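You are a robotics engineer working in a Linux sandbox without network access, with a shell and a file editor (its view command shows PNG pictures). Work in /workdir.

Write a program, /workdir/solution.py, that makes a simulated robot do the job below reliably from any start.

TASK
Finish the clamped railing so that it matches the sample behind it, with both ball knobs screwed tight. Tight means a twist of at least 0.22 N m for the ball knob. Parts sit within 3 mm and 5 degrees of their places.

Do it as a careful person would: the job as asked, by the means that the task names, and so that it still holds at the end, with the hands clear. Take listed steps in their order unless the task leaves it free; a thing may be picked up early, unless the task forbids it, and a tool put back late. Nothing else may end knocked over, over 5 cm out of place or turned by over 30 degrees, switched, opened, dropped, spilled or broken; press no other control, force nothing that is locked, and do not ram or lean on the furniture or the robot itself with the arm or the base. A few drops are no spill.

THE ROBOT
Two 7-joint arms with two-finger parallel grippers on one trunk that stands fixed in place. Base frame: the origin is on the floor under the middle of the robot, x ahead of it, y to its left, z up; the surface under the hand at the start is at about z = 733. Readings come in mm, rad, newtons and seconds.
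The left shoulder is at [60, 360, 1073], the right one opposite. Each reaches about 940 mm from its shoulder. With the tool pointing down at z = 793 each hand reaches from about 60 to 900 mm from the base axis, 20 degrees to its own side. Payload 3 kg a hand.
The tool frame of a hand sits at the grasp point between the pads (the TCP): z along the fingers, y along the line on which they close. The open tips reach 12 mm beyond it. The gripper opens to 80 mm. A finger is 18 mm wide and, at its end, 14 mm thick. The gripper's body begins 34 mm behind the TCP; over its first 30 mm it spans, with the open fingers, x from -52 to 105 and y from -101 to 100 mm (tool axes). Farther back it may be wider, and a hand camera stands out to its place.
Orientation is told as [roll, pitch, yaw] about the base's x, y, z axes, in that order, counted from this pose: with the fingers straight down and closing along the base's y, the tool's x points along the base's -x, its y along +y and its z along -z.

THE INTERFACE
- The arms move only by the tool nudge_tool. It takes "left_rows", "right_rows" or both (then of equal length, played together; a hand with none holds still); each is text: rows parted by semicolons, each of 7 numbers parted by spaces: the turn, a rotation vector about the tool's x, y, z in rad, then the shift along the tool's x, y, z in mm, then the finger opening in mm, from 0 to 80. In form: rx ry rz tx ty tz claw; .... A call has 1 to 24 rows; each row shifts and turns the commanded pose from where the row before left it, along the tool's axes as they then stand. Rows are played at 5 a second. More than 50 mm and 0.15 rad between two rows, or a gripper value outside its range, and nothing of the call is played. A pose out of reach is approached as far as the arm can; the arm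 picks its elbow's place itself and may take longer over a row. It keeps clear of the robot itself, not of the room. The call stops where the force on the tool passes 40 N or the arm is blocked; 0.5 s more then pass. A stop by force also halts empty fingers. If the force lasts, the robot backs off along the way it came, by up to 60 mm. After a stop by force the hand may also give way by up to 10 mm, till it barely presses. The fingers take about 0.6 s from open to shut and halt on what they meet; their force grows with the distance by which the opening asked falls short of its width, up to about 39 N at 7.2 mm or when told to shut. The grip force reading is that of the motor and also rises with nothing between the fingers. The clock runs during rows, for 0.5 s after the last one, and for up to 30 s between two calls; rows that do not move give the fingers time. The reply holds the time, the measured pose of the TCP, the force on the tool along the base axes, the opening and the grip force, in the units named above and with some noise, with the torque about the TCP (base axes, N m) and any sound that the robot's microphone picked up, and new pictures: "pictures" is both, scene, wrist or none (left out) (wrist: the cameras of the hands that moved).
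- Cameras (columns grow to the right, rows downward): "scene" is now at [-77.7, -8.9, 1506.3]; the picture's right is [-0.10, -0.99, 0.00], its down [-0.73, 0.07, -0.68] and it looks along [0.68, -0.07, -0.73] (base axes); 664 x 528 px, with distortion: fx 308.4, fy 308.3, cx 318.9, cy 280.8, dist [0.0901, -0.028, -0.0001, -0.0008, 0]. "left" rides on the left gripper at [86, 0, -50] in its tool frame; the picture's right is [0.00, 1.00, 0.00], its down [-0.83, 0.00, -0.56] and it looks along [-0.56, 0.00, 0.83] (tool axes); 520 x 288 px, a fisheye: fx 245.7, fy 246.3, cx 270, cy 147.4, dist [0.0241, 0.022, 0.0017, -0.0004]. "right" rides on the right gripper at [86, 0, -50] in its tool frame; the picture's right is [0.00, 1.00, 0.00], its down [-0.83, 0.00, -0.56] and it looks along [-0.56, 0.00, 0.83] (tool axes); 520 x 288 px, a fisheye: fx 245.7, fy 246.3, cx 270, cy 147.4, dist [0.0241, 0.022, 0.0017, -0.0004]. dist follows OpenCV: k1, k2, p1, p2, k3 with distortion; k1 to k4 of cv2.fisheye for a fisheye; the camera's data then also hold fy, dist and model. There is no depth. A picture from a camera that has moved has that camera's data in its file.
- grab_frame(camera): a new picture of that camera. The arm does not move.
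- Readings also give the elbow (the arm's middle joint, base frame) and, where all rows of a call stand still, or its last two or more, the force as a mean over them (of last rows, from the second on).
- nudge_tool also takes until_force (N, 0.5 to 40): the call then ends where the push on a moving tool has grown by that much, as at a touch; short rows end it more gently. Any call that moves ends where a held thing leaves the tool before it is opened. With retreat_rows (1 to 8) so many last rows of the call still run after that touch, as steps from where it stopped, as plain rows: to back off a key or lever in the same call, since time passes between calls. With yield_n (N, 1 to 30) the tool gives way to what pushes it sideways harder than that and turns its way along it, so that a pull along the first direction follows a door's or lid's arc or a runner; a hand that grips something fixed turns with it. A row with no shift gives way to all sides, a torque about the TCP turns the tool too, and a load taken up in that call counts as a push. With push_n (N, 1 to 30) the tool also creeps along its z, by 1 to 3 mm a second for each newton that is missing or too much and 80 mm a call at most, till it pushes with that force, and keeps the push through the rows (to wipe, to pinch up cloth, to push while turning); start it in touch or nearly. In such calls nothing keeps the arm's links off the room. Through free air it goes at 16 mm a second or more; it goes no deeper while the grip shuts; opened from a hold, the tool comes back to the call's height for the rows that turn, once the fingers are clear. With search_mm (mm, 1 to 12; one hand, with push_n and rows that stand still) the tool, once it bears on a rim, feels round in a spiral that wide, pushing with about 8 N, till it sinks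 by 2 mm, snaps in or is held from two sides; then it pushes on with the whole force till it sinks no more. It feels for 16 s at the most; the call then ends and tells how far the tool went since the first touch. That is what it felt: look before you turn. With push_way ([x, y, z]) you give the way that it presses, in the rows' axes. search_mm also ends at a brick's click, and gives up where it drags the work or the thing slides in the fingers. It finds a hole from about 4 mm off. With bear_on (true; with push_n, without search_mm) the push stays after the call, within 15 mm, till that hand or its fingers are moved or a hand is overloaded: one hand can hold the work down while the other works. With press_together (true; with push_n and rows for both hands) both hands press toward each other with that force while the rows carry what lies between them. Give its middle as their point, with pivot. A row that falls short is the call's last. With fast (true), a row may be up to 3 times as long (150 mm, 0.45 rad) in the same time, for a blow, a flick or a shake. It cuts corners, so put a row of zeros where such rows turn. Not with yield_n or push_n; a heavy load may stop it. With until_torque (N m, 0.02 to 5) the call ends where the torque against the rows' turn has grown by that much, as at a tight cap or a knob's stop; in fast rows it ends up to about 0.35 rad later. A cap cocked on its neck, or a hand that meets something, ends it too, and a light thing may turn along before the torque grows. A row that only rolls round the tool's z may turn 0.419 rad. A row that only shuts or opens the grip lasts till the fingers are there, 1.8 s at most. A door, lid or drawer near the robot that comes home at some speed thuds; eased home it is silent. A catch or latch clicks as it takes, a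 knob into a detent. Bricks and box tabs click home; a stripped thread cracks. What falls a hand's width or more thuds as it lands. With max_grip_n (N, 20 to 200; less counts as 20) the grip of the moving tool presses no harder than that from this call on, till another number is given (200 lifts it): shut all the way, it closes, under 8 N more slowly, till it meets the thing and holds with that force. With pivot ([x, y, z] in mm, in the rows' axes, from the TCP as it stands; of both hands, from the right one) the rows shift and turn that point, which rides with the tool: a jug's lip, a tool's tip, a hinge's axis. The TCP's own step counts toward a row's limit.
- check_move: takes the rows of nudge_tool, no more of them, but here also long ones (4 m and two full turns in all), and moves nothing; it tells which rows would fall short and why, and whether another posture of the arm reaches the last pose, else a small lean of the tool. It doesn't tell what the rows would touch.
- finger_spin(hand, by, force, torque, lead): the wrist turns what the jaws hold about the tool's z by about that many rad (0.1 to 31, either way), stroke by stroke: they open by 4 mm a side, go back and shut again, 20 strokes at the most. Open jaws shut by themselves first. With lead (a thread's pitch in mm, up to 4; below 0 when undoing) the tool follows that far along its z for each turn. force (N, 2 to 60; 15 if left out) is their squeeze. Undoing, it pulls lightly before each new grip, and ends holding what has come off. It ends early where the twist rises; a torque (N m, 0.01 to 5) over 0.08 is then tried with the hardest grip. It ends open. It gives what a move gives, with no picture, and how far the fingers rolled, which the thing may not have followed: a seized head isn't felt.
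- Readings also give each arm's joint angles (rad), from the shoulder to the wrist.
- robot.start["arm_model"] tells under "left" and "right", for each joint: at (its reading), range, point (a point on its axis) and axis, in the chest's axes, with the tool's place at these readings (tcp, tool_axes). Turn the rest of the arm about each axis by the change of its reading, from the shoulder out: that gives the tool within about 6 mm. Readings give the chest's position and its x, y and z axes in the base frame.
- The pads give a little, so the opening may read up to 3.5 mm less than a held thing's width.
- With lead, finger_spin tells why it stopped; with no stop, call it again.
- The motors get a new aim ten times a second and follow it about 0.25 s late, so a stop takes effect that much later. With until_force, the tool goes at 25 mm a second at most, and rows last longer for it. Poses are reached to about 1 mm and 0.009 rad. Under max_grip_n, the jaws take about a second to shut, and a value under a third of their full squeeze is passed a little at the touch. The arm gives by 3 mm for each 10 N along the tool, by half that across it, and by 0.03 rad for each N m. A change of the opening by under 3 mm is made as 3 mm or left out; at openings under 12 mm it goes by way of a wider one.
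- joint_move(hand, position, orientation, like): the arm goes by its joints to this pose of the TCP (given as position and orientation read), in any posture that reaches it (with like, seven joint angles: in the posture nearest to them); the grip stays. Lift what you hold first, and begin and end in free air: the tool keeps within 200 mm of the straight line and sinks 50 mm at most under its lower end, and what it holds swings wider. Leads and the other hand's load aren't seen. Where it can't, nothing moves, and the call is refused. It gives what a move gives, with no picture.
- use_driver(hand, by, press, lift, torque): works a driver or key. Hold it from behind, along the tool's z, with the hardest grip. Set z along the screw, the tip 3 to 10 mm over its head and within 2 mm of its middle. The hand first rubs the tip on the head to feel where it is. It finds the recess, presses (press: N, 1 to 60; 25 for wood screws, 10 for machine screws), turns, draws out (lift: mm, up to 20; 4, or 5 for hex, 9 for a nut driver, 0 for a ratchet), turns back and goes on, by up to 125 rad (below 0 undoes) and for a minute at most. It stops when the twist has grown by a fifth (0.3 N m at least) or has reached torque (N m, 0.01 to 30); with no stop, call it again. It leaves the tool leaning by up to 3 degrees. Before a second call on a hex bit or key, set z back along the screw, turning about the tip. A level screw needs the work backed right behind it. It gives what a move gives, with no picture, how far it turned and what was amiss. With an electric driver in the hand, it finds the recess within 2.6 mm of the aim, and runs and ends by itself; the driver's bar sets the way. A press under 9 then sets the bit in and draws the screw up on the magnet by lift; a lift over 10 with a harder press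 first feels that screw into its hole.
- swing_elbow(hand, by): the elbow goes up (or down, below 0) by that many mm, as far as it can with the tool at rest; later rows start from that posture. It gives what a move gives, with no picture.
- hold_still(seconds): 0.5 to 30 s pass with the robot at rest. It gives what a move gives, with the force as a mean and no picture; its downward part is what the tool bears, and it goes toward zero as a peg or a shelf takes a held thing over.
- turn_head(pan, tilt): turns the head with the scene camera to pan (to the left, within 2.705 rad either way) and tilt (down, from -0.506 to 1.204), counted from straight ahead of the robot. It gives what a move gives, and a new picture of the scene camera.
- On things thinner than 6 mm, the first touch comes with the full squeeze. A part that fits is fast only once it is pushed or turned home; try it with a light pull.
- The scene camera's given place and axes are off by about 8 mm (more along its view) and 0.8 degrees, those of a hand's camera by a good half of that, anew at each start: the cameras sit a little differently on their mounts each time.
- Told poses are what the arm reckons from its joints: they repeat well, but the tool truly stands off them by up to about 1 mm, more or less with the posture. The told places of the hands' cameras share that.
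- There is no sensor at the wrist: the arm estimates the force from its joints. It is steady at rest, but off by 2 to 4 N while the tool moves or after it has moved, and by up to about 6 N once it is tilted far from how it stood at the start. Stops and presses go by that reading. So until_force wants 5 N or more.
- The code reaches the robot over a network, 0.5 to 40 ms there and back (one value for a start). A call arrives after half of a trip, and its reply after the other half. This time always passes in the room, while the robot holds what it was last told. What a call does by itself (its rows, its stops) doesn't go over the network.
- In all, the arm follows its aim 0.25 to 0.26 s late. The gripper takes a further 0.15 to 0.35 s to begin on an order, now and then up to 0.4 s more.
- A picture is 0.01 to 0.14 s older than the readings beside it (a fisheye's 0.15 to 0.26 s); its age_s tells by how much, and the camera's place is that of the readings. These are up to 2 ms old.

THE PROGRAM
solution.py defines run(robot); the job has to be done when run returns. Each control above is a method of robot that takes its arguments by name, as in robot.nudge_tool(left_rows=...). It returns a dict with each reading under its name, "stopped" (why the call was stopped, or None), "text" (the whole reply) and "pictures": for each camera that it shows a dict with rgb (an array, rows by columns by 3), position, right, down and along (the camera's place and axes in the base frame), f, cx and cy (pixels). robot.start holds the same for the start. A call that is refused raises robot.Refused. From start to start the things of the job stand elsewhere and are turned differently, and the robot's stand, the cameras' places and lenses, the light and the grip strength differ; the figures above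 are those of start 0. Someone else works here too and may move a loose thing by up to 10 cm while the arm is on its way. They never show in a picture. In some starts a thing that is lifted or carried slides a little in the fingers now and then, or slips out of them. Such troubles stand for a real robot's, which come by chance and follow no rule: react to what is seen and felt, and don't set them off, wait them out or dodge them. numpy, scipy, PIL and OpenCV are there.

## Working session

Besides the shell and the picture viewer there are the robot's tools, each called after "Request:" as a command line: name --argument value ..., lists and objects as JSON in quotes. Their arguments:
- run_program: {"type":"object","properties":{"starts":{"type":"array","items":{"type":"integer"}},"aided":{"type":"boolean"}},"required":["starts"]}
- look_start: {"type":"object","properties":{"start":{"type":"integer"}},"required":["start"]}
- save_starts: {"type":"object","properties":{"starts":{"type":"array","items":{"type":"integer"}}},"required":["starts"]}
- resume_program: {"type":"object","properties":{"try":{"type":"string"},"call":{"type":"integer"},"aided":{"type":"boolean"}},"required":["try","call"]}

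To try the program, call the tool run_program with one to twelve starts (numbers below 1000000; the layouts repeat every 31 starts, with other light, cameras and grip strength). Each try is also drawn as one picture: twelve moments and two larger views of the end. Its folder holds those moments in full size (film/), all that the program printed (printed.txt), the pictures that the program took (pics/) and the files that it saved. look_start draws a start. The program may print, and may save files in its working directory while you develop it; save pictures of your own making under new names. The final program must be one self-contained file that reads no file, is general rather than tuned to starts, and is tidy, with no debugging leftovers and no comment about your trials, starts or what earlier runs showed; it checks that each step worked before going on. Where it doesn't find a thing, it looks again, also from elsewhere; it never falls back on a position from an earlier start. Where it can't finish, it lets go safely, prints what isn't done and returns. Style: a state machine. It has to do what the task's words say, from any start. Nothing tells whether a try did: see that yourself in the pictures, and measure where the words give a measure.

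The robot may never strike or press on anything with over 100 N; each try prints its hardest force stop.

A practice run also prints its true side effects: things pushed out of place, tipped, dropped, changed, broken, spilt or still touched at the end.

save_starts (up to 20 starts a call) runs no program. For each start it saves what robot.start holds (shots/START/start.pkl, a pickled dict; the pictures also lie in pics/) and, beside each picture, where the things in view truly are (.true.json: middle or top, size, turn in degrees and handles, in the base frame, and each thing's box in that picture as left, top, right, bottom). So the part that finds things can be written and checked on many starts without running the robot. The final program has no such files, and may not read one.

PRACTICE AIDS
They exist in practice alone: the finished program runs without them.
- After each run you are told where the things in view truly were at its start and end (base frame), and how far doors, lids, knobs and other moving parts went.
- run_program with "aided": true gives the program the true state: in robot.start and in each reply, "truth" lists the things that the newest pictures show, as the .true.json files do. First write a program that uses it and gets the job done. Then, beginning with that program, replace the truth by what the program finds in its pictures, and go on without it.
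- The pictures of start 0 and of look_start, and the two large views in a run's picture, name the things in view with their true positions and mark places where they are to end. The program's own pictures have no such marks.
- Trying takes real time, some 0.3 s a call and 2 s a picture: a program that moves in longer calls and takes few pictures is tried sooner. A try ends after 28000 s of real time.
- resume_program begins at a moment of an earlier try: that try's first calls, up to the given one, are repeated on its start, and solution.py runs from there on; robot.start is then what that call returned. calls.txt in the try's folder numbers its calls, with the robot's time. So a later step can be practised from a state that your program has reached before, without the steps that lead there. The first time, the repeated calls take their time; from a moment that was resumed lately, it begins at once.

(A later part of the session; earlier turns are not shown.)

```bash
cd /workdir/dev; rm -rf /tmp/src_v11; cp -r src /tmp/src_v11; awk 'length>120 {print substr(FILENAME,5,2)":"FNR": "$0}' src/*.py
```

```text
02:65: BOBBIN = baluster("teal baluster", "teal", [[(16, 9), (22, 13.1), (28, 7.9)], [(28, 7.9), (55, 7.9)], [(55, 7.9), (67, 13), (75, 13)]],
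02:135:     return ([Seat(shape, pose([x, 0, 75], turn([0 if foot_down else np.pi, 0, 0])), 14, 0) for x, (shape, foot_down) in slots]
02:189:     return points[(np.isclose(points, low) | np.isclose(points, high))[:, :2].any(1) | np.isclose(points[:, 2], high[2])]
02:195:     return np.stack([x * (0.67 + ramp(-z, 34, 100) * (0.33 - 0.2 * (y / 102) ** 2)), y * (0.95 + 0.05 * ramp(-z, 34, 50)), z], 1)
02:201: BUMPS = {hand: np.concatenate([box_skin((-39, 55, -145), (39, 96, -104), 18), box_skin((-10, -100, -116), (10, -55, -100), 23)])
03:222:             return np.concatenate([e.misses(moved) for e in found] + [prior(moved)] + [c.offset / c.spread for c in calibrate])
03:226:         swells = np.repeat(np.diag([np.clip(0.5 * g.mean() ** 2, 0.15, 0.5) for g in grains]), [len(g) for g in grains], axis=0)
03:239:     return Fit(at, good.sum() / max(due.sum(), 1), int(good.sum()), float(np.sqrt(np.linalg.eigvalsh(spread[:3, :3])[-1])))
04:36: FRAME_OUTSIDE = np.concatenate([grid([-215, -140, 140, 215], [0], [70, 125]), grid([-120, 0, 120], [45], [-FRAME_FOOT])])
04:60:     inside = np.concatenate([FRAME_INSIDE, grid(np.arange(-160, 161, 64), [0], [163]), grid([-POST_X, POST_X], [0], [204])])
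04:72:         weights = np.array([inside * ~hidden(view.eye, points, joined(boxes, view.robot_boxes)) / view.mm_per_pixel(points) ** 2
04:73:                             * (abs(unit(view.eye - points[0]) @ sample[:3, 0]) < 0.6) for view, inside in zip(views, seen)])
04:80:         low, high = (share(carried(sample, grid([x - 12.5, x + 12.5], [0], 75 + s + np.arange(-8, 9, 4))), "brown") for s in (-31, 31))
04:97:     level = fit_shape(shape, guess if free.support < 0.6 else free.pose, views, others, level_prior(TABLE + height, rise), reaches[1:])
04:118:             self.blank(view, self.weights[-1], carried(view.robot_boxes[0], view.robot_boxes[1][:, None] * grid(*[(-1, 1)] * 3)))
04:154:             score = cv2.filter2D(evidence, -1, body / body.sum() - 0.5 * ring / ring.sum(), borderType=cv2.BORDER_CONSTANT)
04:180:             cv2.fillConvexPoly(alike if piece.colour in (colour, "other") else covered, cv2.convexHull(pixels[seen].astype(np.int32)), 1)
04:230:     return sorted(views, key=lambda view: np.linalg.norm(view.eye - position) + 1e4 * (not view.project(position)[1]))[:count]
04:234:     """Finds things of the wanted shapes on the table, the plainest first; the short rack would also fit on the long one."""
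05:51:     BALLS = np.array([(384, 0, 0, 0, 65), (300, 0, 0, 0, 62), (230, 0, 0, 0, 60), (170, 25, 0, 0, 58), (110, 65, 0, 0, 48),
05:98:         ways = [side * directions[:, 4], -side * directions[:, 5], unit(np.cross(tip, np.cross(place(tools) - wrist, tip))), tip]
06:41:     crosswise = [(along, degrees, merit - abs(degrees) / 100) for along, merit in places for degrees in range(-30, 31, 15)]
06:48: GRIPS[VASE], SPARE_GRIPS[VASE], SKEW_GRIPS[VASE] = baluster_grips(VASE, [(-31, 0.3), (0, 0), (36, 0), (71, -0.3), (-71, -0.3)])
06:77:     """The farther the fingers lean, the squarer they have to stand to the baluster; a neck gives most hold for a drag."""
06:97:         pushes.append(Press(tool, opening, 0.3 - abs(pitch) - 2 * abs(skew), pitch, end * 94, skew, slides=(end > 0, end < 0)))
06:208:             merit = (np.log(ease[left]) + 0.7 * np.log(np.clip(slack, 0.01, 0.4) / 0.4) + 0.5 * np.log(np.clip(room, 1, 25) / 25)
06:211:         failures = sum(np.abs((tools - tool) * [50, 50, 50, 1]).max((1, 2)) < 20 for who, tool in self.failed if who == hand)
06:244:         """The picks on a loose part; where they are poor, also skew ones, best with room for the part to turn square."""
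06:269:         later = np.max([self.best_at(fit, part.shape, spots, terrain) + fit.score for fit in fits] + [0 * room - 20], axis=0)
06:303:         self.clouds = carried(self.tools, np.array([np.concatenate([finger_cloud(p.width), BODY_CLOUD]) for p in self.grips]))
06:328:         able = (self.tracks >= np.ptp(rolled) * self.CELL[1]) & (-self.backs <= slid.min()) & (slid.max() <= self.forths)
06:346:                     if beside not in done and (np.abs(beside) <= self.SPAN).all() and self.jam(beside) <= self.jam(cell):
07:70:         self.aims[hand] = tool @ pose(np.clip(shift, -0.8, 0.8), turn(np.clip(spin, -0.005, 0.005))) if believed else tool
07:120:         self.call("joint_move", hand=hand, position=place(goal).tolist(), orientation=angles.tolist(), like=joints.tolist())
07:190:             tools = tools[(slack > 0.15) & (terrain.link_room(links) > 25) & clear_of_arm(links, tools, self.other_arm(hand))]
07:199:         score -= np.linalg.norm((arm.course(tools) - arm.course(self.aims[hand])) * [1, 1, 1, 200, 200, 150], axis=1) / 900
08:77:             view = self.rig.look_at(hand, carried(rough, FRAME_MARKS), 350, self.terrain(), solids([]), lambda cameras: 0)
08:117:         zones = [((0, 100, 200, 300), (-48, -90, -160)), ((250, 370, 490), (-120, 20, 160)), ((0, 120, 240), (50, 150, 280))]
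08:127:         """Fits the frame and the mounts of the cameras to each other; of several first guesses, the best fit is kept."""
08:159:         self.fixtures += [Thing(SAMPLE, sample)] + [Thing(s.shape, sample @ s.local) for s in self.seats if s.stage == 0]
08:162:         """Finds the loose parts anew, with the racks that are not known yet; a part that has not moved keeps its record."""
08:169:             same = [old for old in earlier if old.shape is thing.shape and np.linalg.norm(place(old.pose - thing.pose)) < 8]
08:170:             (self.fixtures if thing.shape in racks else self.loose).append(replace(same[0], pose=thing.pose) if same else thing)
09:57:         """The space that the best way of getting hold of a part takes, with any shoves before it; None if there is no way."""
09:63:             return np.concatenate([*footprint(part.shape, places), carried(hold.tool, hand_cloud(hold.hand, hold.opening))])
09:95:         pairs = self.planner.way_stations(part, picks, self.next_fits(part), self.scene.frame, self.finished_terrain(part))
09:121:             for part in sorted(hemmed, key=lambda part: -best_score(self.planner.picks(part, self.scene.terrain(part)))):
09:127:                     options = [option for part in parts if not self.lying_on(part) for option in self.direct(part, seat, least)]
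10:172:             guess = tool @ pose(rotation=turn([0, swing, roll])) @ self.held @ pose(slide * np.eye(3)[2 * part.shape.round])
10:175:         best = max((fitted(0, 0, roll) for roll in np.unique(skew * np.array([0, -0.5, -1, 0.5]))), key=lambda fit: fit.count)
10:213:         stations = self.planner.way_stations(step.part, [replace(step.hold, grip=grip)], self.tactics.next_fits(step.part),
10:313:         fit = fit_shape(part.shape, part.pose, self.close_views(), self.scene.things(part), near_prior(part.pose, 2, 0.02), (8, 5, 3, 2))
10:403:             if terrain.room(carried(down, np.concatenate([load, hand_cloud(hand, 80)]))) and rig.reaches(hand, [over, down], terrain, load):
```

```bash
cd /workdir; wc -l dev/src/*.py solution.py; awk 'length>120 {print FILENAME": "FNR": "length}' dev/src/*.py | wc -l; cat dev/ed.py; cat dev/build.py
```

```text
    96 dev/src/01_base.py
   223 dev/src/02_shapes.py
   265 dev/src/03_view.py
   250 dev/src/04_find.py
   204 dev/src/05_arm.py
   372 dev/src/06_grips.py
   207 dev/src/07_rig.py
   198 dev/src/08_scene.py
   131 dev/src/09_tactics.py
   429 dev/src/10_job.py
  2393 solution.py
  4768 total
53
def sub(f,a,b,n=1):
    import glob
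    p=glob.glob('/workdir/dev/src/'+f+'*')[0] if f[0].isdigit() else '/workdir/dev/'+f; s=open(p).read(); assert s.count(a)>=1,(f,a)
    if n==1: assert s.count(a)==1,(f,a,s.count(a))
    open(p,'w').write(s.replace(a,b))
def between(f,a,z,b):
    "replace from a up to (not including) z"
    import glob
    p=glob.glob('/workdir/dev/src/'+f+'*')[0] if f[0].isdigit() else '/workdir/dev/'+f; s=open(p).read(); assert s.count(a)==1,(f,a,s.count(a))
    i=s.index(a); k=s.index(z,i+1) if z else len(s); open(p,'w').write(s[:i]+b+s[k:])
import glob,sys
def source(dev=None):
    s='\n\n'.join(open(f).read().rstrip('\n')+'\n' for f in sorted(glob.glob('/workdir/dev/src/*.py')))
    for d in dev or []: s+='\n\n'+open(f'/workdir/dev/{d}.py').read()
    return s
if __name__=='__main__':
    s=source(sys.argv[1:]); compile(s,'solution.py','exec'); open('/workdir/solution.py','w').write(s); print(len(s.split('\n')),'lines')
```

```bash
cd /workdir; cat dev/src/01*.py dev/src/02*.py
```

```text
"""Finish a clamped railing so that it matches the sample behind it.

The robot finds the frame, calibrates its cameras on it, reads the order of the balusters from the
sample and finds the loose parts. Each part is then picked and taken to its place. A part that no
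grip takes there directly is first laid down where one does. Lengths are mm, angles rad, and poses
4 x 4 matrices in the base frame.
"""
import heapq
import itertools
from dataclasses import dataclass, field, replace

import cv2
import numpy as np
from scipy.spatial import ConvexHull
from scipy.spatial.transform import Rotation

HANDS = ("left", "right")
TABLE = 733.0
UP = np.array([0.0, 0.0, 1.0])
TOOL_DOWN = np.diag([-1.0, 1.0, -1.0])


class Setback(Exception):
    """A step did not work; the job goes on from a new look at the table."""


def other_hand(hand):
    return HANDS[hand == "left"]


# ---------------------------------------------------------------- geometry

def unit(v):
    return v / (np.linalg.norm(v, axis=-1, keepdims=True) + 1e-12)


def turn(vector):
    vector = np.asarray(vector, float)
    return Rotation.from_rotvec(vector.reshape(-1, 3)).as_matrix().reshape(vector.shape + (3,))


def turn_vector(matrix):
    return Rotation.from_matrix(matrix.reshape(-1, 3, 3)).as_rotvec().reshape(matrix.shape[:-1])


def yawed(angle):
    return turn(np.multiply.outer(angle, UP))


def wrapped(angle):
    return (angle + np.pi) % (2 * np.pi) - np.pi


def angle_between(a, b):
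    return np.arctan2(np.linalg.norm(np.cross(a, b), axis=-1), np.sum(a * b, axis=-1))


def shortest_turn(a, b):
    """The rotation vector that takes direction a to direction b."""
    return unit(np.cross(a, b)) * angle_between(a, b)[..., None]


def pose(position=(0, 0, 0), rotation=np.eye(3)):
    position = np.asarray(position, float)
    out = np.zeros(np.broadcast_shapes(position.shape[:-1], rotation.shape[:-2]) + (4, 4))
    out[..., :3, :3], out[..., :3, 3], out[..., 3, 3] = rotation, position, 1
    return out


def place(poses):
    return poses[..., :3, 3]


def axes(poses):
    return poses[..., :3, :3]


def inverse(poses):
    return np.linalg.inv(poses)


def shifted(poses, offset):
    return pose(place(poses) + offset, axes(poses))


def carried(poses, points):
    """Points given in the axes of one or many poses, in the outer frame."""
    return points @ np.swapaxes(axes(poses), -1, -2) + place(poses)[..., None, :]


def grid(*ranges):
    return np.stack(np.meshgrid(*ranges, indexing="ij"), -1).reshape(-1, len(ranges)).astype(float)


def ramp(value, low, high):
    return np.clip((value - low) / (high - low), 0, 1)
# ---------------------------------------------------------------- shapes of the things

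class Piece:
    """A convex solid of one colour, with points along its edges and the two faces that meet there."""

    def __init__(self, corners, colour, spacing):
        self.corners, self.colour = corners, colour
        self.low, self.high = corners.min(0), corners.max(0)
        hull = ConvexHull(corners)
        self.planes = np.unique(hull.equations.round(5), axis=0)
        rows = []
        for face, (normal, others) in enumerate(zip(hull.equations[:, :3], hull.neighbors)):
            for side, other in enumerate(others):
                if other > face and normal @ hull.equations[other, :3] < 0.9999:
                    a, b = corners[np.delete(hull.simplices[face], side)]
                    count = max(1, round(np.linalg.norm(b - a) / spacing))
                    for share in (np.arange(count) + 0.5) / count:
                        rows.append([a + share * (b - a), unit(b - a), normal, hull.equations[other, :3]])
        self.edges = np.array(rows)


def block(low, high, colour, spacing=6.0):
    return Piece(grid(*zip(low, high)), colour, spacing)


def turned(profile, colour, x=0.0, z=0.0):
    """A solid of revolution about the z axis from (height, radius) pairs."""
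    ring = np.linspace(0, 2 * np.pi, 20, endpoint=False)
    corners = [[x + 1.006 * r * np.cos(a), 1.006 * r * np.sin(a), z + s] for s, r in profile for a in ring]
    return Piece(np.array(corners), colour, 3.5)


def mirrored(profile):
    return [(-s, r) for s, r in profile]


class Shape:
    """A union of convex pieces; holes are (x, y, z, radius) in faces that look along z."""

    def __init__(self, name, pieces, holes=(), round_=False):
        self.name, self.pieces, self.round = name, pieces, round_
        self.holes = np.array(holes, float).reshape(-1, 4)
        self.edges = np.concatenate([p.edges for p in pieces])
        self.edge_colours = np.concatenate([[p.colour] * len(p.edges) for p in pieces])
        points = np.concatenate([p.corners for p in pieces] + [self.edges[:, 0]])
        self.skin = points[np.unique(np.round(points / 5), axis=0, return_index=True)[1]]
        self.cloud = points[np.unique(np.round(points / 12), axis=0, return_index=True)[1]]
        self.middles = pose([(p.low + p.high) / 2 for p in pieces])
        self.halves = np.array([(p.high - p.low) / 2 for p in pieces])
        self.colours = np.array([p.colour for p in pieces])


TENON = [(75, 7), (86, 7), (89, 4.5)]


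def baluster(name, colour, both_ends, between):
    ends = [turned(TENON, "pale"), turned(mirrored(TENON), "pale")]
    runs = both_ends + [mirrored(run) for run in both_ends] + between
    return Shape(name, ends + [turned(run, colour) for run in runs], round_=True)


VASE = baluster("brown baluster", "brown", [[(61, 8.3), (68.5, 12.8), (75, 12.9)]], [
    [(-61, 8.3), (-50, 13.1), (-40, 15.5), (-31, 16.7), (-15, 14.8), (0, 12.2), (15, 9.7)],
    [(15, 9.7), (27, 7.9)], [(27, 7.9), (47, 7.1)], [(47, 7.1), (55, 11.5), (61, 8.3)]])
BOBBIN = baluster("teal baluster", "teal", [[(16, 9), (22, 13.1), (28, 7.9)], [(28, 7.9), (55, 7.9)], [(55, 7.9), (67, 13), (75, 13)]],
                  [[(-16, 9), (-8, 13.8), (8, 13.8), (16, 9)]])
BALUSTERS = (VASE, BOBBIN)
BALL = [(0.5 + 19.6 * np.sin(a), 19.6 * np.cos(a)) for a in np.radians(np.arange(-63, 82, 18))] + [(20, 0.5)]
KNOB = Shape("ball knob", [turned(BALL, "brown"), turned([(-28, 15.9), (-24, 15.9), (-17, 9.5)], "brown")], round_=True)
KNOB_BASE = 28.0

POST_X, SLOT_X = 178.0, 56.0 * np.arange(-2, 3)
FRAME_FOOT, POST_TOP, STUD_TOP = 36.0, 150.0, 188.0
RAIL = Shape("top rail", [block((-200, -23, -13), (200, 23, 13), "brown")],
             holes=[(x, 0, 13, 8.5) for x in (-POST_X, POST_X)])


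def frame_pieces():
    """Bottom rail and posts, with the origin in the mouth of the middle hole and x along the rail."""
    return [block((-200, -25, -FRAME_FOOT), (200, 25, 0), "brown")] + [
        block((x - 17, -17, 0), (x + 17, 17, POST_TOP), "brown") for x in (-POST_X, POST_X)]


FRAME = Shape("frame", frame_pieces() + [piece for x in (-POST_X, POST_X) for piece in (
    turned([(POST_TOP, 8), (171, 8), (174, 5.5)], "pale", x),
    turned([(174, 4), (STUD_TOP, 4)], "steel", x),
    block((x + np.sign(x) * 22 - 4, -28, -FRAME_FOOT), (x + np.sign(x) * 22 + 4, 28, -2), "steel"),
    block((x + np.sign(x) * 34 - 22, -32, -FRAME_FOOT), (x + np.sign(x) * 34 + 22, 32, 4 - FRAME_FOOT), "steel"))],
    holes=[(x, 0, 0, 7.2) for x in SLOT_X])
SAMPLE_FOOT = 94.0
SAMPLE = Shape("sample", frame_pieces() + [
    block((-200, -23, POST_TOP), (200, 23, 176), "brown"),
    block((-210, -50, -SAMPLE_FOOT), (210, 50, -FRAME_FOOT), "pale"),
    block((-130, -17, 0), (130, 17, POST_TOP), "other")]
    + [turned(BALL, "brown", x, 176 + KNOB_BASE) for x in (-POST_X, POST_X)])
LONG_RACK = Shape("rack", [block((-100, -20, -10), (100, 20, 10), "pale")])
SHORT_RACK = Shape("rack", [block((-65, -20, -10), (65, 20, 10), "pale")])


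@dataclass(eq=False)
class Thing:
    shape: Shape
    pose: np.ndarray
    laid: bool = False
    doubted: bool = False
    shoves: int = 0
    troubles: int = 0


LYING = {VASE: (16.0, -0.04), BOBBIN: (14.0, 0.0), KNOB: (20.0, 0.19)}
STANDING = {BOBBIN: 95.0, KNOB: KNOB_BASE, RAIL: 13.0, LONG_RACK: 10.0, SHORT_RACK: 10.0}


def resting(shape, x, y, yaw, lying):
    """Poses of a thing at rest on the table."""
    height, rise = LYING[shape] if lying else (STANDING[shape], 1.0)
    return pose(np.stack(np.broadcast_arrays(x, y, TABLE + height), -1), yawed(yaw) @ turn([0, -np.arccos(rise), 0]))


@dataclass(eq=False)
class Seat:
    """A part's place in the frame's axes, how high over it the part first touches, and when its turn comes."""
    shape: Shape
    local: np.ndarray
    entry: float
    stage: int
    part: Thing = None
    tight: bool = False
    emptied: bool = False


def railing_seats(pattern):
    """The seats for a pattern of (shape, foot down), in the order of work: vases first, from the posts inward."""
    slots = sorted(zip(SLOT_X, pattern), key=lambda slot: (slot[1][0] is not VASE, -abs(slot[0])))
    return ([Seat(shape, pose([x, 0, 75], turn([0 if foot_down else np.pi, 0, 0])), 14, 0) for x, (shape, foot_down) in slots]
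            + [Seat(RAIL, pose([0, 0, POST_TOP + 13]), STUD_TOP - POST_TOP, 1)]
            + [Seat(KNOB, pose([x, 0, POST_TOP + 26 + KNOB_BASE]), 12, 2) for x in (-POST_X, POST_X)])


def aligning(shape, at, goal):
    """The least rigid motion that brings a part to a pose; a round part may end spun about its axis."""
    spin = shortest_turn(at[:3, 2], goal[:3, 2]) if shape.round else turn_vector(axes(goal) @ axes(at).T)
    return pose(place(goal), turn(spin)) @ pose(-place(at))


def apart(shape, at, goal):
    """The farthest that any point of a part is from where it would be at another pose."""
    points = carried(at, shape.cloud)
    return np.linalg.norm(carried(aligning(shape, at, goal), points) - points, axis=1).max()


def solids(things, colour=None):
    """The boxes round the pieces of some things, or round those of one colour, as poses and half sizes."""
    chosen = [(t, (t.shape.colours == colour) | (colour is None)) for t in things]
    return (np.concatenate([t.pose @ t.shape.middles[own] for t, own in chosen] + [np.zeros((0, 4, 4))]),
            np.concatenate([t.shape.halves[own] for t, own in chosen] + [np.zeros((0, 3))]))


def joined(*boxes):
    return tuple(np.concatenate(part) for part in zip(*boxes))


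def hidden(eyes, points, boxes, margin=1.0):
    """Which lines of sight from the eyes to the points pass through one of the boxes."""
    eyes, points = np.broadcast_arrays(eyes, points)
    back, half = inverse(boxes[0]), boxes[1][:, None] + margin
    start = carried(back, eyes.reshape(-1, 3))
    way = carried(back, points.reshape(-1, 3)) - start
    way[np.abs(way) < 1e-9] = 1e-9
    a, b = (-half - start) / way, (half - start) / way
    enter, leave = np.minimum(a, b).max(-1), np.maximum(a, b).min(-1)
    return ((enter < leave) & (enter < 1) & (leave > 0)).any(0).reshape(points.shape[:-1])


def backed(eyes, points, boxes, margin=1.0):
    """Which lines of sight go on from the points to one of the boxes."""
    return hidden(points, points + 800 * unit(points - eyes), boxes, margin)


# ---------------------------------------------------------------- shape of a hand, in tool axes

HAND_CAMERA = pose([86, 0, -51], np.array([[0, 1, 0], [-0.827, 0, -0.562], [-0.562, 0, 0.827]]).T)
HAND_BODY = np.array([[(-32, -102, -100), (32, 102, -34)], [(-52, -16, -85), (-26, 16, -48)],
                      [(32, -14, -85), (106, 14, -34)], [(-48, -55, -165), (48, 55, -100)]], float)


def box_skin(low, high, spacing):
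    points = grid(*[np.linspace(a, b, int(np.ceil((b - a) / spacing)) + 1) for a, b in zip(low, high)])
    return points[(np.isclose(points, low) | np.isclose(points, high))[:, :2].any(1) | np.isclose(points[:, 2], high[2])]


def tapered(points):
    """The housing narrows toward the fingers and toward its ends."""
    x, y, z = points.T
    return np.stack([x * (0.67 + ramp(-z, 34, 100) * (0.33 - 0.2 * (y / 102) ** 2)), y * (0.95 + 0.05 * ramp(-z, 34, 50)), z], 1)


BODY_CLOUD = np.concatenate([tapered(box_skin(*HAND_BODY[0], 13))]
                            + [box_skin(low, high, step) for (low, high), step in zip(HAND_BODY[1:], (16, 15, 25))])
# The wrist's handle and the gripper's lead stand out on opposite sides; the hands are mirror images.
BUMPS = {hand: np.concatenate([box_skin((-39, 55, -145), (39, 96, -104), 18), box_skin((-10, -100, -116), (10, -55, -100), 23)])
         * [1, side, 1] for hand, side in zip(HANDS, (1, -1))}


def finger_cloud(opening):
    rings = [(12, 9, 14), (2, 9, 14), (-8, 9.5, 16), (-20, 10, 21), (-34, 10.5, 26)]
    return np.array([[x * width, side * (opening / 2 + y * thick), z] for z, width, thick in rings
                     for x in (-1, 0, 1) for y in (0, 0.5, 1) for side in (-1, 1)])


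def body_cloud(hand):
    return np.concatenate([BODY_CLOUD, BUMPS[hand]])


def hand_cloud(hand, opening):
    return np.concatenate([finger_cloud(opening), body_cloud(hand)])


def hand_boxes(tool, opening):
    """What a hand hides from a camera: the fingers and the body."""
    middles = [(0, side * (opening / 2 + y), z) for side in (-1, 1) for y, z in ((7, 0), (14, -23))] + [(0, 0, -67)]
    halves = [(10, 8, 13), (11, 15, 11)] * 2 + [(32, 102, 33)]
    return tool @ pose(middles), np.array(halves, float)
```

```bash
cd /workdir; cat dev/src/03*.py dev/src/04*.py
```

```text
# ---------------------------------------------------------------- cameras and pictures

@dataclass
class Camera:
    """What is learnt about a camera: the colour of the table in it, and how it sits off its told pose."""
    spread: np.ndarray
    white: np.ndarray = None
    offset: np.ndarray = field(default_factory=lambda: np.zeros(6))
    mount: np.ndarray = field(default_factory=pose)

    def adjust(self, offset):
        self.offset, self.mount = offset, pose(offset[:3], turn(offset[3:]))


def tint(rgb, colour):
    """How much a colour, taken relative to the table's, looks like a material (0 to 1)."""
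    logs = np.log(np.maximum(rgb, 0) + 0.02)
    red, yellow = logs[..., 0] - logs[..., 1], logs[..., 1] - logs[..., 2]
    if colour == "brown":
        return ramp(red - 0.45 * yellow, 0.06, 0.14)
    if colour == "teal":
        return ramp(-red, 0.08, 0.22)
    return ramp(red + yellow, 0.2, 0.34) * ramp(red, 0.04, 0.1) * ramp(-red, -0.36, -0.26)


def told_pose(picture):
    left, _, right = np.linalg.svd(np.array([picture["right"], picture["down"], picture["along"]], float).T)
    return pose(picture["position"], left @ right)


class View:
    """A picture with its camera's pose and lens, and the boxes of the robot that may hide things in it."""

    def __init__(self, picture, told, camera, robot_boxes):
        self.told, self.camera, self.robot_boxes = told, camera, robot_boxes
        self.focal = np.array([picture["f"], picture.get("fy", picture["f"])])
        self.centre = np.array([picture["cx"], picture["cy"]])
        self.dist = np.append(picture.get("dist", []), np.zeros(5))
        self.fisheye = picture.get("model") == "fisheye"
        self.rgb = np.asarray(picture["rgb"], np.float32)
        if camera.white is None:
            table = grid(np.arange(350, 900, 20), np.arange(-500, 500, 20), [TABLE])
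            pixels, seen = self.project(table)
            seen &= ~hidden(self.eye, table, robot_boxes, 10)
            camera.white = np.median(self.sample(pixels[seen]), axis=0)
        self.rgb, self.tints = self.rgb / camera.white, {}

    @property
    def pose(self):
        return self.told @ self.camera.mount

    @property
    def eye(self):
        return place(self.pose)

    def project(self, points):
        """The pixels of points, and which of them lie in the picture."""
        own = self.pose
        x, y, z = np.moveaxis((points - place(own)) @ axes(own), -1, 0)
        k = self.dist
        if self.fisheye:
            radius = np.hypot(x, y) + 1e-9
            angle = np.arctan2(radius, z)
            scale = angle * np.polyval([k[3], k[2], k[1], k[0], 1], angle ** 2) / radius
            flat, ahead = np.stack([x * scale, y * scale], -1), angle < 1.3
        else:
            x, y = x / np.maximum(z, 1), y / np.maximum(z, 1)
            r2 = x * x + y * y
            scale = np.polyval([k[4], k[1], k[0], 1], r2)
            flat = np.stack([x * scale + 2 * k[2] * x * y + k[3] * (r2 + 2 * x * x),
                             y * scale + k[2] * (r2 + 2 * y * y) + 2 * k[3] * x * y], -1)
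            ahead = (z > 1) & (r2 < 2)
        pixels = flat * self.focal + self.centre
        size = np.array(self.rgb.shape[1::-1])
        return pixels, ahead & ((pixels > 3) & (pixels < size - 4)).all(-1)

    def sample(self, pixels, image=None):
        """The picture, or an image of its size, between its pixels."""
        image = self.rgb if image is None else image
        count = pixels[..., 0].size
        flat = np.zeros((count // 1024 + 1, 1024, 2), np.float32)
        flat.reshape(-1, 2)[:count] = np.clip(pixels.reshape(-1, 2), -1, 2000)
        out = cv2.remap(image, flat, None, cv2.INTER_LINEAR, borderMode=cv2.BORDER_REPLICATE)
        return out.reshape((-1,) + image.shape[2:])[:count].reshape(pixels.shape[:-1] + image.shape[2:])

    def tinted(self, colour):
        if colour not in self.tints:
            self.tints[colour] = tint(cv2.GaussianBlur(self.rgb, (0, 0), 0.7), colour).astype(np.float32)
        return self.tints[colour]

    def mm_per_pixel(self, points):
        return np.linalg.norm(points - self.eye, axis=-1) / self.focal[0]


# ---------------------------------------------------------------- fitting a shape to its edges

def outline(shape, eye):
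    """Points on a shape's outline and on the rims of its holes, with tangents, outward ways and colours."""
    points, tangents, first, second = np.moveaxis(shape.edges, 1, 0)
    sight = points - eye
    keep = (np.sum(sight * first, 1) * np.sum(sight * second, 1) < 0) & np.isin(shape.edge_colours, list(CHROMA))
    points, tangents, colours = points[keep], tangents[keep], shape.edge_colours[keep]
    outward = unit(np.cross(tangents, sight[keep]))
    outward *= np.sign(np.sum(outward * (first + second)[keep], 1))[:, None]
    rays = points + outward * (0.6 + 0.004 * np.linalg.norm(sight[keep], axis=1))[:, None] - eye
    free = np.ones(len(points), bool)
    for piece in shape.pieces:
        slope, height = rays @ piece.planes[:, :3].T, piece.planes @ np.append(eye, 1)
        meet = -height / np.where(np.abs(slope) < 1e-9, 1e-9, slope)
        free &= np.where(slope < 0, meet, 0).max(1) > np.where(slope >= 0, meet, np.inf).min(1)
    parts = [(points[free], tangents[free], outward[free], colours[free])]
    ring = yawed(np.linspace(0, 2 * np.pi, 20, endpoint=False))
    for hole in shape.holes:
        if unit(eye - hole[:3])[2] > 0.35:
            rim = hole[:3] + hole[3] * ring[:, :, 0]
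            seen = ~hidden(eye, rim + 2 * UP, (shape.middles, shape.halves), 0.5)
            parts.append((rim[seen], ring[seen, :, 1], ring[seen, :, 0], np.full(seen.sum(), "hole")))
    return [np.concatenate(column) for column in zip(*parts)]


CHROMA = {"brown": np.array([1, -1.45, 0.45]), "teal": np.array([-1, 1, 0]), "pale": np.array([0.6, 0, -0.6])}


@dataclass
class Edges:
    """Outline points of a shape in one view and where the picture has an edge beside each."""
    view: View
    points: np.ndarray
    normals: np.ndarray
    targets: np.ndarray
    weights: np.ndarray
    due: np.ndarray

    def misses(self, at):
        return np.sum((self.view.project(carried(at, self.points))[0] - self.targets) * self.normals, 1)


def find_edges(view, shape, at, others, reach):
    """Looks across a shape's outline, reach mm either way, for a step from its colour to another.

    Where one of the other things stands behind it in the same colour, no edge is due and none is believed.
    """
    points, tangents, outward, colours = outline(shape, carried(inverse(at), view.eye[None])[0])
    world = carried(at, points)
    pixels, seen = view.project(world)
    seen[seen] = ~hidden(view.eye, world[seen], joined(solids(others), view.robot_boxes))
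    points, tangents, outward, colours, world, pixels = (
        column[seen] for column in (points, tangents, outward, colours, world, pixels))
    along = unit(view.project(carried(at, points + 0.1 * tangents))[0] - pixels)
    normals = along[:, ::-1] * [1, -1]
    normals *= np.sign(np.sum(normals * (view.project(carried(at, points + 0.1 * outward))[0] - pixels), 1))[:, None]
    span = np.clip(reach / view.mm_per_pixel(world), 1.5, 24)
    steps = np.arange(-2 * np.ceil(span.max(initial=2)) - 6, 2 * np.ceil(span.max(initial=2)) + 7) / 2
    lines = pixels[:, None] + steps[:, None] * normals[:, None]
    rgb = sum(view.sample(lines + side * along[:, None]) for side in (-1, 0, 1)) / 3
    count = len(steps) - 12

    def window(*offsets):
        return sum(rgb[:, 6 + k:6 + k + count] for k in offsets) / len(offsets)

    inner, outer, step = window(-5, -4, -3, -2), window(2, 3, 4, 5), window(-2, -1) - window(1, 2)
    gate, strength = np.zeros((2,) + inner.shape[:2])
    for colour in np.unique(colours):
        own = colours == colour
        if colour == "hole":
            gate[own] = ramp(1 - inner[own, :, 0] / (outer[own, :, 0] + 0.01), 0.15, 0.4)
            strength[own] = np.maximum(-step[own, :, 0], 0)
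        else:
            lit = ramp(outer[own].sum(-1) / (inner[own].sum(-1) + 0.01), 0.3, 0.55)
            gate[own] = ramp(tint(inner[own], colour) - lit * tint(outer[own], colour), 0.15, 0.7)
            strength[own] = np.maximum(step[own] @ CHROMA[colour], 0) + 0.25 * np.abs(step[own].mean(-1))
    offsets = steps[6:-6]
    peak = np.zeros(gate.shape, bool)
    peak[:, 1:-1] = (strength[:, 1:-1] >= strength[:, :-2]) & (strength[:, 1:-1] > strength[:, 2:])
    near = np.abs(offsets) / span[:, None]
    merit = gate * np.sqrt(strength) * peak * np.exp(-0.7 * near ** 2) * (near <= 1)
    best, row = np.clip(merit.argmax(1), 1, count - 2), np.arange(len(points))
    before, top, after = (strength[row, best + k] for k in (-1, 0, 1))
    found = offsets[best] + 0.25 * np.clip((after - before) / (2 * top - before - after + 1e-9), -1, 1)
    weights = gate[row, best] * (merit[row, best] > 0)
    beside = carried(at, points + (found * view.mm_per_pixel(world))[:, None] * outward)
    due = np.ones(len(points), bool)
    for colour in set(colours) & set(CHROMA):
        own, alike = colours == colour, solids(others, colour)
        due[own] = ~backed(view.eye, world[own], alike, 2)
        weights[own] *= ~backed(view.eye, beside[own], alike, 2)
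    return Edges(view, points, normals, pixels + found[:, None] * normals, weights, due)


@dataclass
class Fit:
    pose: np.ndarray
    support: float
    count: int
    error: float


def nudged(at, step):
    return pose(place(at) + step[:3], turn(step[3:]) @ axes(at))


def fit_shape(shape, guess, views, others, prior, reaches=(12, 7, 4, 2.5), calibrate=()):
    """Moves a shape, and the mounts of the cameras to calibrate, till its outline lies on the edges.

    prior(pose) gives residuals, in standard deviations, for what is known without the pictures.
    Blur lets the outline swell or shrink a little in each view, the more the smaller the shape is in it.
    """
    at, probes = guess, np.array([0.05] * 3 + [5e-4] * 3 + ([0.05] * 3 + [2e-4] * 3) * len(calibrate))
    for reach in reaches:
        found = [e for e in (find_edges(view, shape, at, others, reach) for view in views) if len(e.points)]
        if not found:
            return Fit(guess, 0.0, 0, np.inf)
        grains = [e.view.mm_per_pixel(carried(at, e.points)) for e in found]
        scales = np.clip(0.35 * reach / np.concatenate(grains), 0.7, 8)
        weights = np.concatenate([e.weights / np.sqrt(1 + e.weights.sum() / 60) for e in found])
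        mounts = [camera.offset for camera in calibrate]

        def residuals(step):
            for camera, mount, change in zip(calibrate, mounts, step[6:].reshape(-1, 6)):
                camera.adjust(mount + change)
            moved = nudged(at, step[:6])
            return np.concatenate([e.misses(moved) for e in found] + [prior(moved)] + [c.offset / c.spread for c in calibrate])

        base = residuals(0 * probes)
        slopes = np.stack([(residuals(probe) - base) / probe.sum() for probe in np.diag(probes)], 1)
        swells = np.repeat(np.diag([np.clip(0.5 * g.mean() ** 2, 0.15, 0.5) for g in grains]), [len(g) for g in grains], axis=0)
        slopes = np.hstack([slopes, np.pad(swells, ((0, len(base) - len(swells)), (0, 0)))])
        damping = np.diag([1e-3] * 3 + [4] * 3 + [0] * 6 * len(calibrate) + [1] * len(found))
        left, trust = base, np.ones(len(base))
        for loose in (2, 1.5, 1, 1, 1):
            trust[:len(weights)] = weights / (1 + (left[:len(weights)] / (loose * scales)) ** 2) ** 2
            spread = np.linalg.inv((slopes.T * trust) @ slopes + damping)
            step = -spread @ (slopes.T * trust) @ base
            left = base + slopes @ step
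        residuals(step[:len(probes)])
        at = nudged(at, step[:6])
    good = np.concatenate([e.weights > 0.3 for e in found]) & (np.abs(left[:len(weights)]) < 1.5 * scales)
    due = good | np.concatenate([e.due for e in found])
    return Fit(at, good.sum() / max(due.sum(), 1), int(good.sum()), float(np.sqrt(np.linalg.eigvalsh(spread[:3, :3])[-1])))


def near_prior(known, shift, twist):
    """A pose lies near a known one, by so many mm along and rad about its own axes."""
    back = inverse(known)

    def prior(at):
        change = back @ at
        return np.concatenate([place(change) / shift, turn_vector(axes(change)) / twist])
    return prior


def grip_prior(tool, known, shift, twist):
    """A held part lies near a known pose, by so many mm along and rad about the tool's axes."""
    def prior(at):
        change = inverse(tool) @ at @ inverse(known) @ tool
        return np.concatenate([place(change) / shift, turn_vector(axes(change)) / twist])
    return prior


def level_prior(height, axis_rise=1.0, give=0.7):
    """A thing rests with its origin at this height and its z axis rising by this sine."""
    def prior(at):
        lean = at[:2, 2] if axis_rise == 1 else [at[2, 2] - axis_rise]
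        return np.append(np.divide(lean, 0.006 * give), (at[2, 3] - height) / give)
    return prior
# ---------------------------------------------------------------- finding things

def tint_at(views, points, colour):
    """How much some points show a colour, in each view; and in which views they can be seen."""
    shown, seen = [], []
    for view in views:
        pixels, inside = view.project(points)
        shown.append(view.sample(pixels, view.tinted(colour)))
        seen.append(inside)
    return np.array(shown), np.array(seen)


def distinct_best(poses, scores, count, apart):
    best = []
    for k in np.argsort(-scores)[:4000]:
        if all(np.linalg.norm(place(poses[k]) - place(other)) > apart for other in best):
            best.append(poses[k])
        if len(best) == count:
            break
    return best


def likely_poses(views, poses, inside, outside, colour, count):
    """The poses at which some points of a thing show its colour most, and points beside it least."""
    shown, seen = tint_at(views, carried(poses, np.concatenate([inside, outside])), colour)
    mean = (shown * seen).sum(0) / (seen.sum(0) + 0.2)
    return distinct_best(poses, mean[:, :len(inside)].mean(1) - mean[:, len(inside):].mean(1), count, 25)


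def crosswise_poses(xs, ys, height):
    x, y, yaw = grid(xs, ys, np.radians(np.arange(60, 121, 6))).T
    return pose(np.stack([x, y, 0 * x + height], 1), yawed(yaw))


FRAME_INSIDE = np.concatenate([grid(np.arange(-140, 141, 56), [0], [-8]), grid([-POST_X, POST_X], [0], [30, 80, 130])])
FRAME_OUTSIDE = np.concatenate([grid([-215, -140, 140, 215], [0], [70, 125]), grid([-120, 0, 120], [45], [-FRAME_FOOT])])


def find_frame(view, xs, ys):
    """The frame's pose as a camera shows it that is not calibrated yet, sought round a grid of places; or None.

    Much of the outline also fits a hole farther on, so those places are compared too.
    """
    def best_fit(guesses):
        fits = [fit_shape(FRAME, guess, [view], [], level_prior(height, give=8), (20, 14, 9, 6)) for guess in guesses]
        return max(fits, key=lambda fit: fit.support)

    height = TABLE + FRAME_FOOT
    first = best_fit(likely_poses([view], crosswise_poses(xs, ys, height), FRAME_INSIDE, FRAME_OUTSIDE, "brown", 5))
    level = pose([*place(first.pose)[:2], height], yawed(np.arctan2(first.pose[1, 0], first.pose[0, 0])))
    best = best_fit([first.pose, *level @ pose(grid(SLOT_X, [0], [0]))])
    return best.pose if best.support > 0.55 and best.count > 100 else None


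def find_sample(views, frame):
    """The pose of the finished railing that stands behind the frame, or None."""
    height = TABLE + SAMPLE_FOOT
    x, y, _ = place(frame)
    poses = crosswise_poses(x + np.arange(130, 450, 12), y + np.arange(-350, 351, 12), height)
    inside = np.concatenate([FRAME_INSIDE, grid(np.arange(-160, 161, 64), [0], [163]), grid([-POST_X, POST_X], [0], [204])])
    outside = np.concatenate([grid([-222, -145, 145, 222], [0], [80, 115]), grid([-120, 0, 120], [0], [205])])
    fits = [fit_shape(SAMPLE, guess, views, [Thing(FRAME, frame)], level_prior(height, give=2), (18, 12, 7, 4))
            for guess in likely_poses(views[:1], poses, inside, outside, "brown", 3)]
    best = max(fits, key=lambda fit: fit.support)
    return best.pose if best.support > 0.45 else None


def read_sample(views, sample, boxes):
    """The shape of the sample's baluster in each slot and whether its foot is down; None if unclear."""
    def share(points, colour):
        shown, seen = tint_at(views, points, colour)
        weights = np.array([inside * ~hidden(view.eye, points, joined(boxes, view.robot_boxes)) / view.mm_per_pixel(points) ** 2
                            * (abs(unit(view.eye - points[0]) @ sample[:3, 0]) < 0.6) for view, inside in zip(views, seen)])
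        return (shown * weights).sum() / weights.sum() if weights.sum() > 0.2 else np.nan

    pattern = []
    for x in SLOT_X:
        middle = carried(sample, grid([x], [0], np.arange(40, 101, 10)))
        brown, teal = share(middle, "brown"), share(middle, "teal")
        low, high = (share(carried(sample, grid([x - 12.5, x + 12.5], [0], 75 + s + np.arange(-8, 9, 4))), "brown") for s in (-31, 31))
        if teal > brown + 0.3:
            pattern.append((BOBBIN, True))
        elif brown > teal + 0.3 and abs(low - high) > 0.2:
            pattern.append((VASE, low > high))
        else:
            return None
    return pattern


def settle(shape, guess, views, others, reaches=(12, 7, 4, 2.5)):
    """Fits a loose part: as resting on the table, unless its edges show that it is propped up or tilted."""
    free = fit_shape(shape, guess, views, others, near_prior(guess, 15, 0.3), reaches)
    if shape in LYING and abs(guess[2, 2]) < 0.7:
        height, rise = LYING[shape]
    else:
        height, rise = STANDING.get(shape, guess[2, 3] - TABLE), 1
    level = fit_shape(shape, guess if free.support < 0.6 else free.pose, views, others, level_prior(TABLE + height, rise), reaches[1:])
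    sunk = carried(free.pose, shape.cloud)[:, 2].min() < TABLE - 2.5
    return level if sunk or level.count >= 0.93 * free.count else free


class TableMap:
    """The colours that some views show just above the table, without the things already known."""
    CELL, HEIGHT = 3.0, TABLE + 16

    def __init__(self, views, centre, known):
        self.views, self.centre, self.corner = views, centre, centre[:2] - [450, 660]
        self.size = (290, 440)
        points = grid(*[self.corner[k] + self.CELL * np.arange(self.size[k]) for k in (0, 1)], [self.HEIGHT])
        self.points = points.reshape(*self.size, 3)
        self.tints, self.weights = {colour: [] for colour in CHROMA}, []
        for view in views:
            pixels, seen = view.project(self.points)
            for colour, maps in self.tints.items():
                maps.append(view.sample(pixels, view.tinted(colour)))
            steepness = unit(view.eye - self.points)[..., 2]
            self.weights.append((seen * ramp(steepness, 0.2, 0.7) / view.mm_per_pixel(self.points)).astype(np.float32))
            self.blank(view, self.weights[-1], carried(view.robot_boxes[0], view.robot_boxes[1][:, None] * grid(*[(-1, 1)] * 3)))
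        for thing in known:
            self.explain(thing)

    def blank(self, view, weights, pieces):
        eye = view.eye
        for corners in pieces:
            if corners[:, 2].min() < eye[2] - 10:
                stretch = (eye[2] - self.HEIGHT) / np.maximum(eye[2] - corners[:, 2:], 10)
                cells = (eye[:2] + (corners[:, :2] - eye[:2]) * stretch - self.corner) / self.CELL
                hull = cv2.convexHull(np.round(cells[:, ::-1]).astype(np.int32))
                cv2.fillConvexPoly(weights, hull, 0)
                cv2.polylines(weights, [hull], True, 0, 2)

    def explain(self, thing):
        for view, weights in zip(self.views, self.weights):
            self.blank(view, weights, [carried(thing.pose, piece.corners) for piece in thing.shape.pieces])

    def evidence(self, colour):
        """From -1 where the views deny a thing of this colour to 1 where they all show one; 0 if unseen."""
        total = sum(self.weights)
        shown = sum(w * t for w, t in zip(self.weights, self.tints[colour]))
        return (2 * shown / (shown + 2.5 * (total - shown) + 1e-6) - 1) * total / (total + 0.05)

    def guesses(self, shape, colour, lying, count):
        """The resting poses at which a shape covers most of a colour and has least of it round it."""
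        evidence, best, best_yaw = self.evidence(colour), np.full(self.size, -np.inf), np.zeros(self.size)
        radius = int(np.abs(shape.skin).max() / self.CELL) + 6
        yaws = [0] if shape is KNOB else np.radians(np.arange(0, 360, 6) if shape is VASE else np.arange(0, 180, 4))
        for yaw in yaws:
            body, at = np.zeros((2 * radius + 1,) * 2, np.float32), resting(shape, 0, 0, yaw, lying)
            for piece in shape.pieces:
                if piece.colour == colour:
                    cells = carried(at, piece.corners)[:, 1::-1] / self.CELL + radius
                    cv2.fillConvexPoly(body, cv2.convexHull(np.round(cells).astype(np.int32)), 1)
            ring = cv2.dilate(body, np.ones((9, 9))) - cv2.dilate(body, np.ones((3, 3)))
            score = cv2.filter2D(evidence, -1, body / body.sum() - 0.5 * ring / ring.sum(), borderType=cv2.BORDER_CONSTANT)
            best_yaw[score > best], best = yaw, np.maximum(best, score)
        near = np.flatnonzero(best > 0.15)
        if not len(near):
            return []
        x, y, _ = self.points.reshape(-1, 3)[near].T
        return distinct_best(resting(shape, x, y, best_yaw.ravel()[near], lying), best.ravel()[near], count, 30)

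    def standing_guesses(self, colour, height, count, known):
        """Places where a baluster of this colour may stand with its middle at a height."""
        feet = self.points[::2, ::2] * [1, 1, 0] + height * UP
        shown, seen = tint_at(self.views, feet[:, :, None] + grid([0], [0], [-55, -22, 0, 22, 65]), colour)
        score = ((shown * seen).sum(0) / (seen.sum(0) + 0.5)).mean(-1)
        score -= 1.5 * cv2.GaussianBlur(score, (0, 0), 6)
        taken = Terrain(known).room(feet.reshape(-1, 1, 3)) < 12
        return distinct_best(pose(feet.reshape(-1, 3)), np.where(taken, -1, score.ravel()), count, 30)


def unexplained(view, colour, known):
    """An image that is 1 where a colour shows that no known thing has, 0 on the known things, and -1 elsewhere."""
    shown = view.tinted(colour)
    votes, alike = 2 * shown - 1, np.zeros_like(shown)
    covered = alike.copy()
    for thing, piece in ((thing, piece) for thing in known for piece in thing.shape.pieces):
        pixels, seen = view.project(carried(thing.pose, piece.edges[:, 0]))
        if seen.any():
            cv2.fillConvexPoly(alike if piece.colour in (colour, "other") else covered, cv2.convexHull(pixels[seen].astype(np.int32)), 1)
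    return np.maximum(votes, covered - 1) * (1 - cv2.dilate(alike, np.ones((5, 5))))


def leaning_guesses(views, shape, centre, known):
    """Poses of a baluster that leans on something: along lines of points that the views agree to show in its colour."""
    cell, size, corner = 6, (100, 160, 18), np.array([centre[0] - 330, centre[1] - 480, TABLE + 10])
    points = corner + cell * grid(*map(np.arange, size))
    total, weight = np.zeros((2, len(points)))
    for view in views:
        pixels, seen = view.project(points)
        votes = seen * view.sample(pixels, unexplained(view, shape.colours[-1], known))
        total, weight = total + votes, weight + np.abs(votes)
    evidence = total / (weight + 1)
    yaw, rise = np.radians(grid(np.arange(0, 360, 8), (0, 8, 16, 24, 34, 46, 60))).T
    ways = yawed(yaw) @ turn(np.outer(np.pi / 2 - rise, [0, 1, 0]))
    poses = pose(points[np.argsort(-evidence)[:300], None], ways).reshape(-1, 4, 4)
    cells = np.round((carried(poses, grid([0], [0], [-88, 88, *range(-70, 71, 14)])) - corner) / cell).astype(int)
    along = evidence[np.ravel_multi_index(np.moveaxis(cells, -1, 0), size, mode="clip")]
    best = distinct_best(poses, along[:, 2:].mean(1) - 0.15 * along[:, :2].sum(1), 3, 12)
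    return best + [guess @ pose(rotation=turn([np.pi, 0, 0])) for guess in best if shape is VASE]


def overlaps(shape, at, things):
    """Whether the core of a part at this pose would lie inside other things."""
    boxes, halves = solids(things)
    inner = carried(inverse(boxes), carried(at, place(shape.middles)))
    return (np.abs(inner) < halves[:, None] - 3).all(-1).any(0).mean() > 0.2


def trusted(fit):
    return fit.support > 0.55 and fit.count >= 25


def guesses_for(shape, table, known):
    """Poses at which to try a shape, in each way in which it can rest."""
    colour = shape.colours[-1]
    if shape is BOBBIN:
        yield from table.standing_guesses(colour, TABLE + STANDING[BOBBIN], 3, known)
    guesses = table.guesses(shape, colour, shape in BALUSTERS, 3)
    yield from guesses
    if shape is VASE:
        yield from (pose(place(g), yawed(np.pi) @ axes(g)) for g in guesses)
    if shape is KNOB:
        yield from (resting(KNOB, *place(g)[:2], yaw, True) for g in guesses[:2] for yaw in np.arange(6) * np.pi / 3)
    if shape in BALUSTERS:
        yield from leaning_guesses(table.views, shape, table.centre, known)


def nearest_views(views, position, count=7):
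    return sorted(views, key=lambda view: np.linalg.norm(view.eye - position) + 1e4 * (not view.project(position)[1]))[:count]


def find_parts(views, frame, known, wanted):
    """Finds things of the wanted shapes on the table, the plainest first; the short rack would also fit on the long one."""
    table, found, wanted = TableMap(views, place(frame), known), [], list(wanted)
    for least, shape in itertools.product((0.75, 0.55, 0.55), (BOBBIN, LONG_RACK, SHORT_RACK, RAIL, KNOB, VASE)):
        while shape in wanted and not (shape is SHORT_RACK and LONG_RACK in wanted):
            fits = []
            for guess in guesses_for(shape, table, known + found):
                fit = settle(shape, guess, nearest_views(views, place(guess)), known + found)
                if trusted(fit) and fit.support > least and not overlaps(shape, fit.pose, known + found):
                    fits.append(fit)
                    if shape not in (VASE, KNOB) or fit.support > 0.85:
                        break
            if not fits:
                break
            found.append(Thing(shape, max(fits, key=lambda fit: fit.support).pose))
            table.explain(found[-1])
            wanted.remove(shape)
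    return found
```

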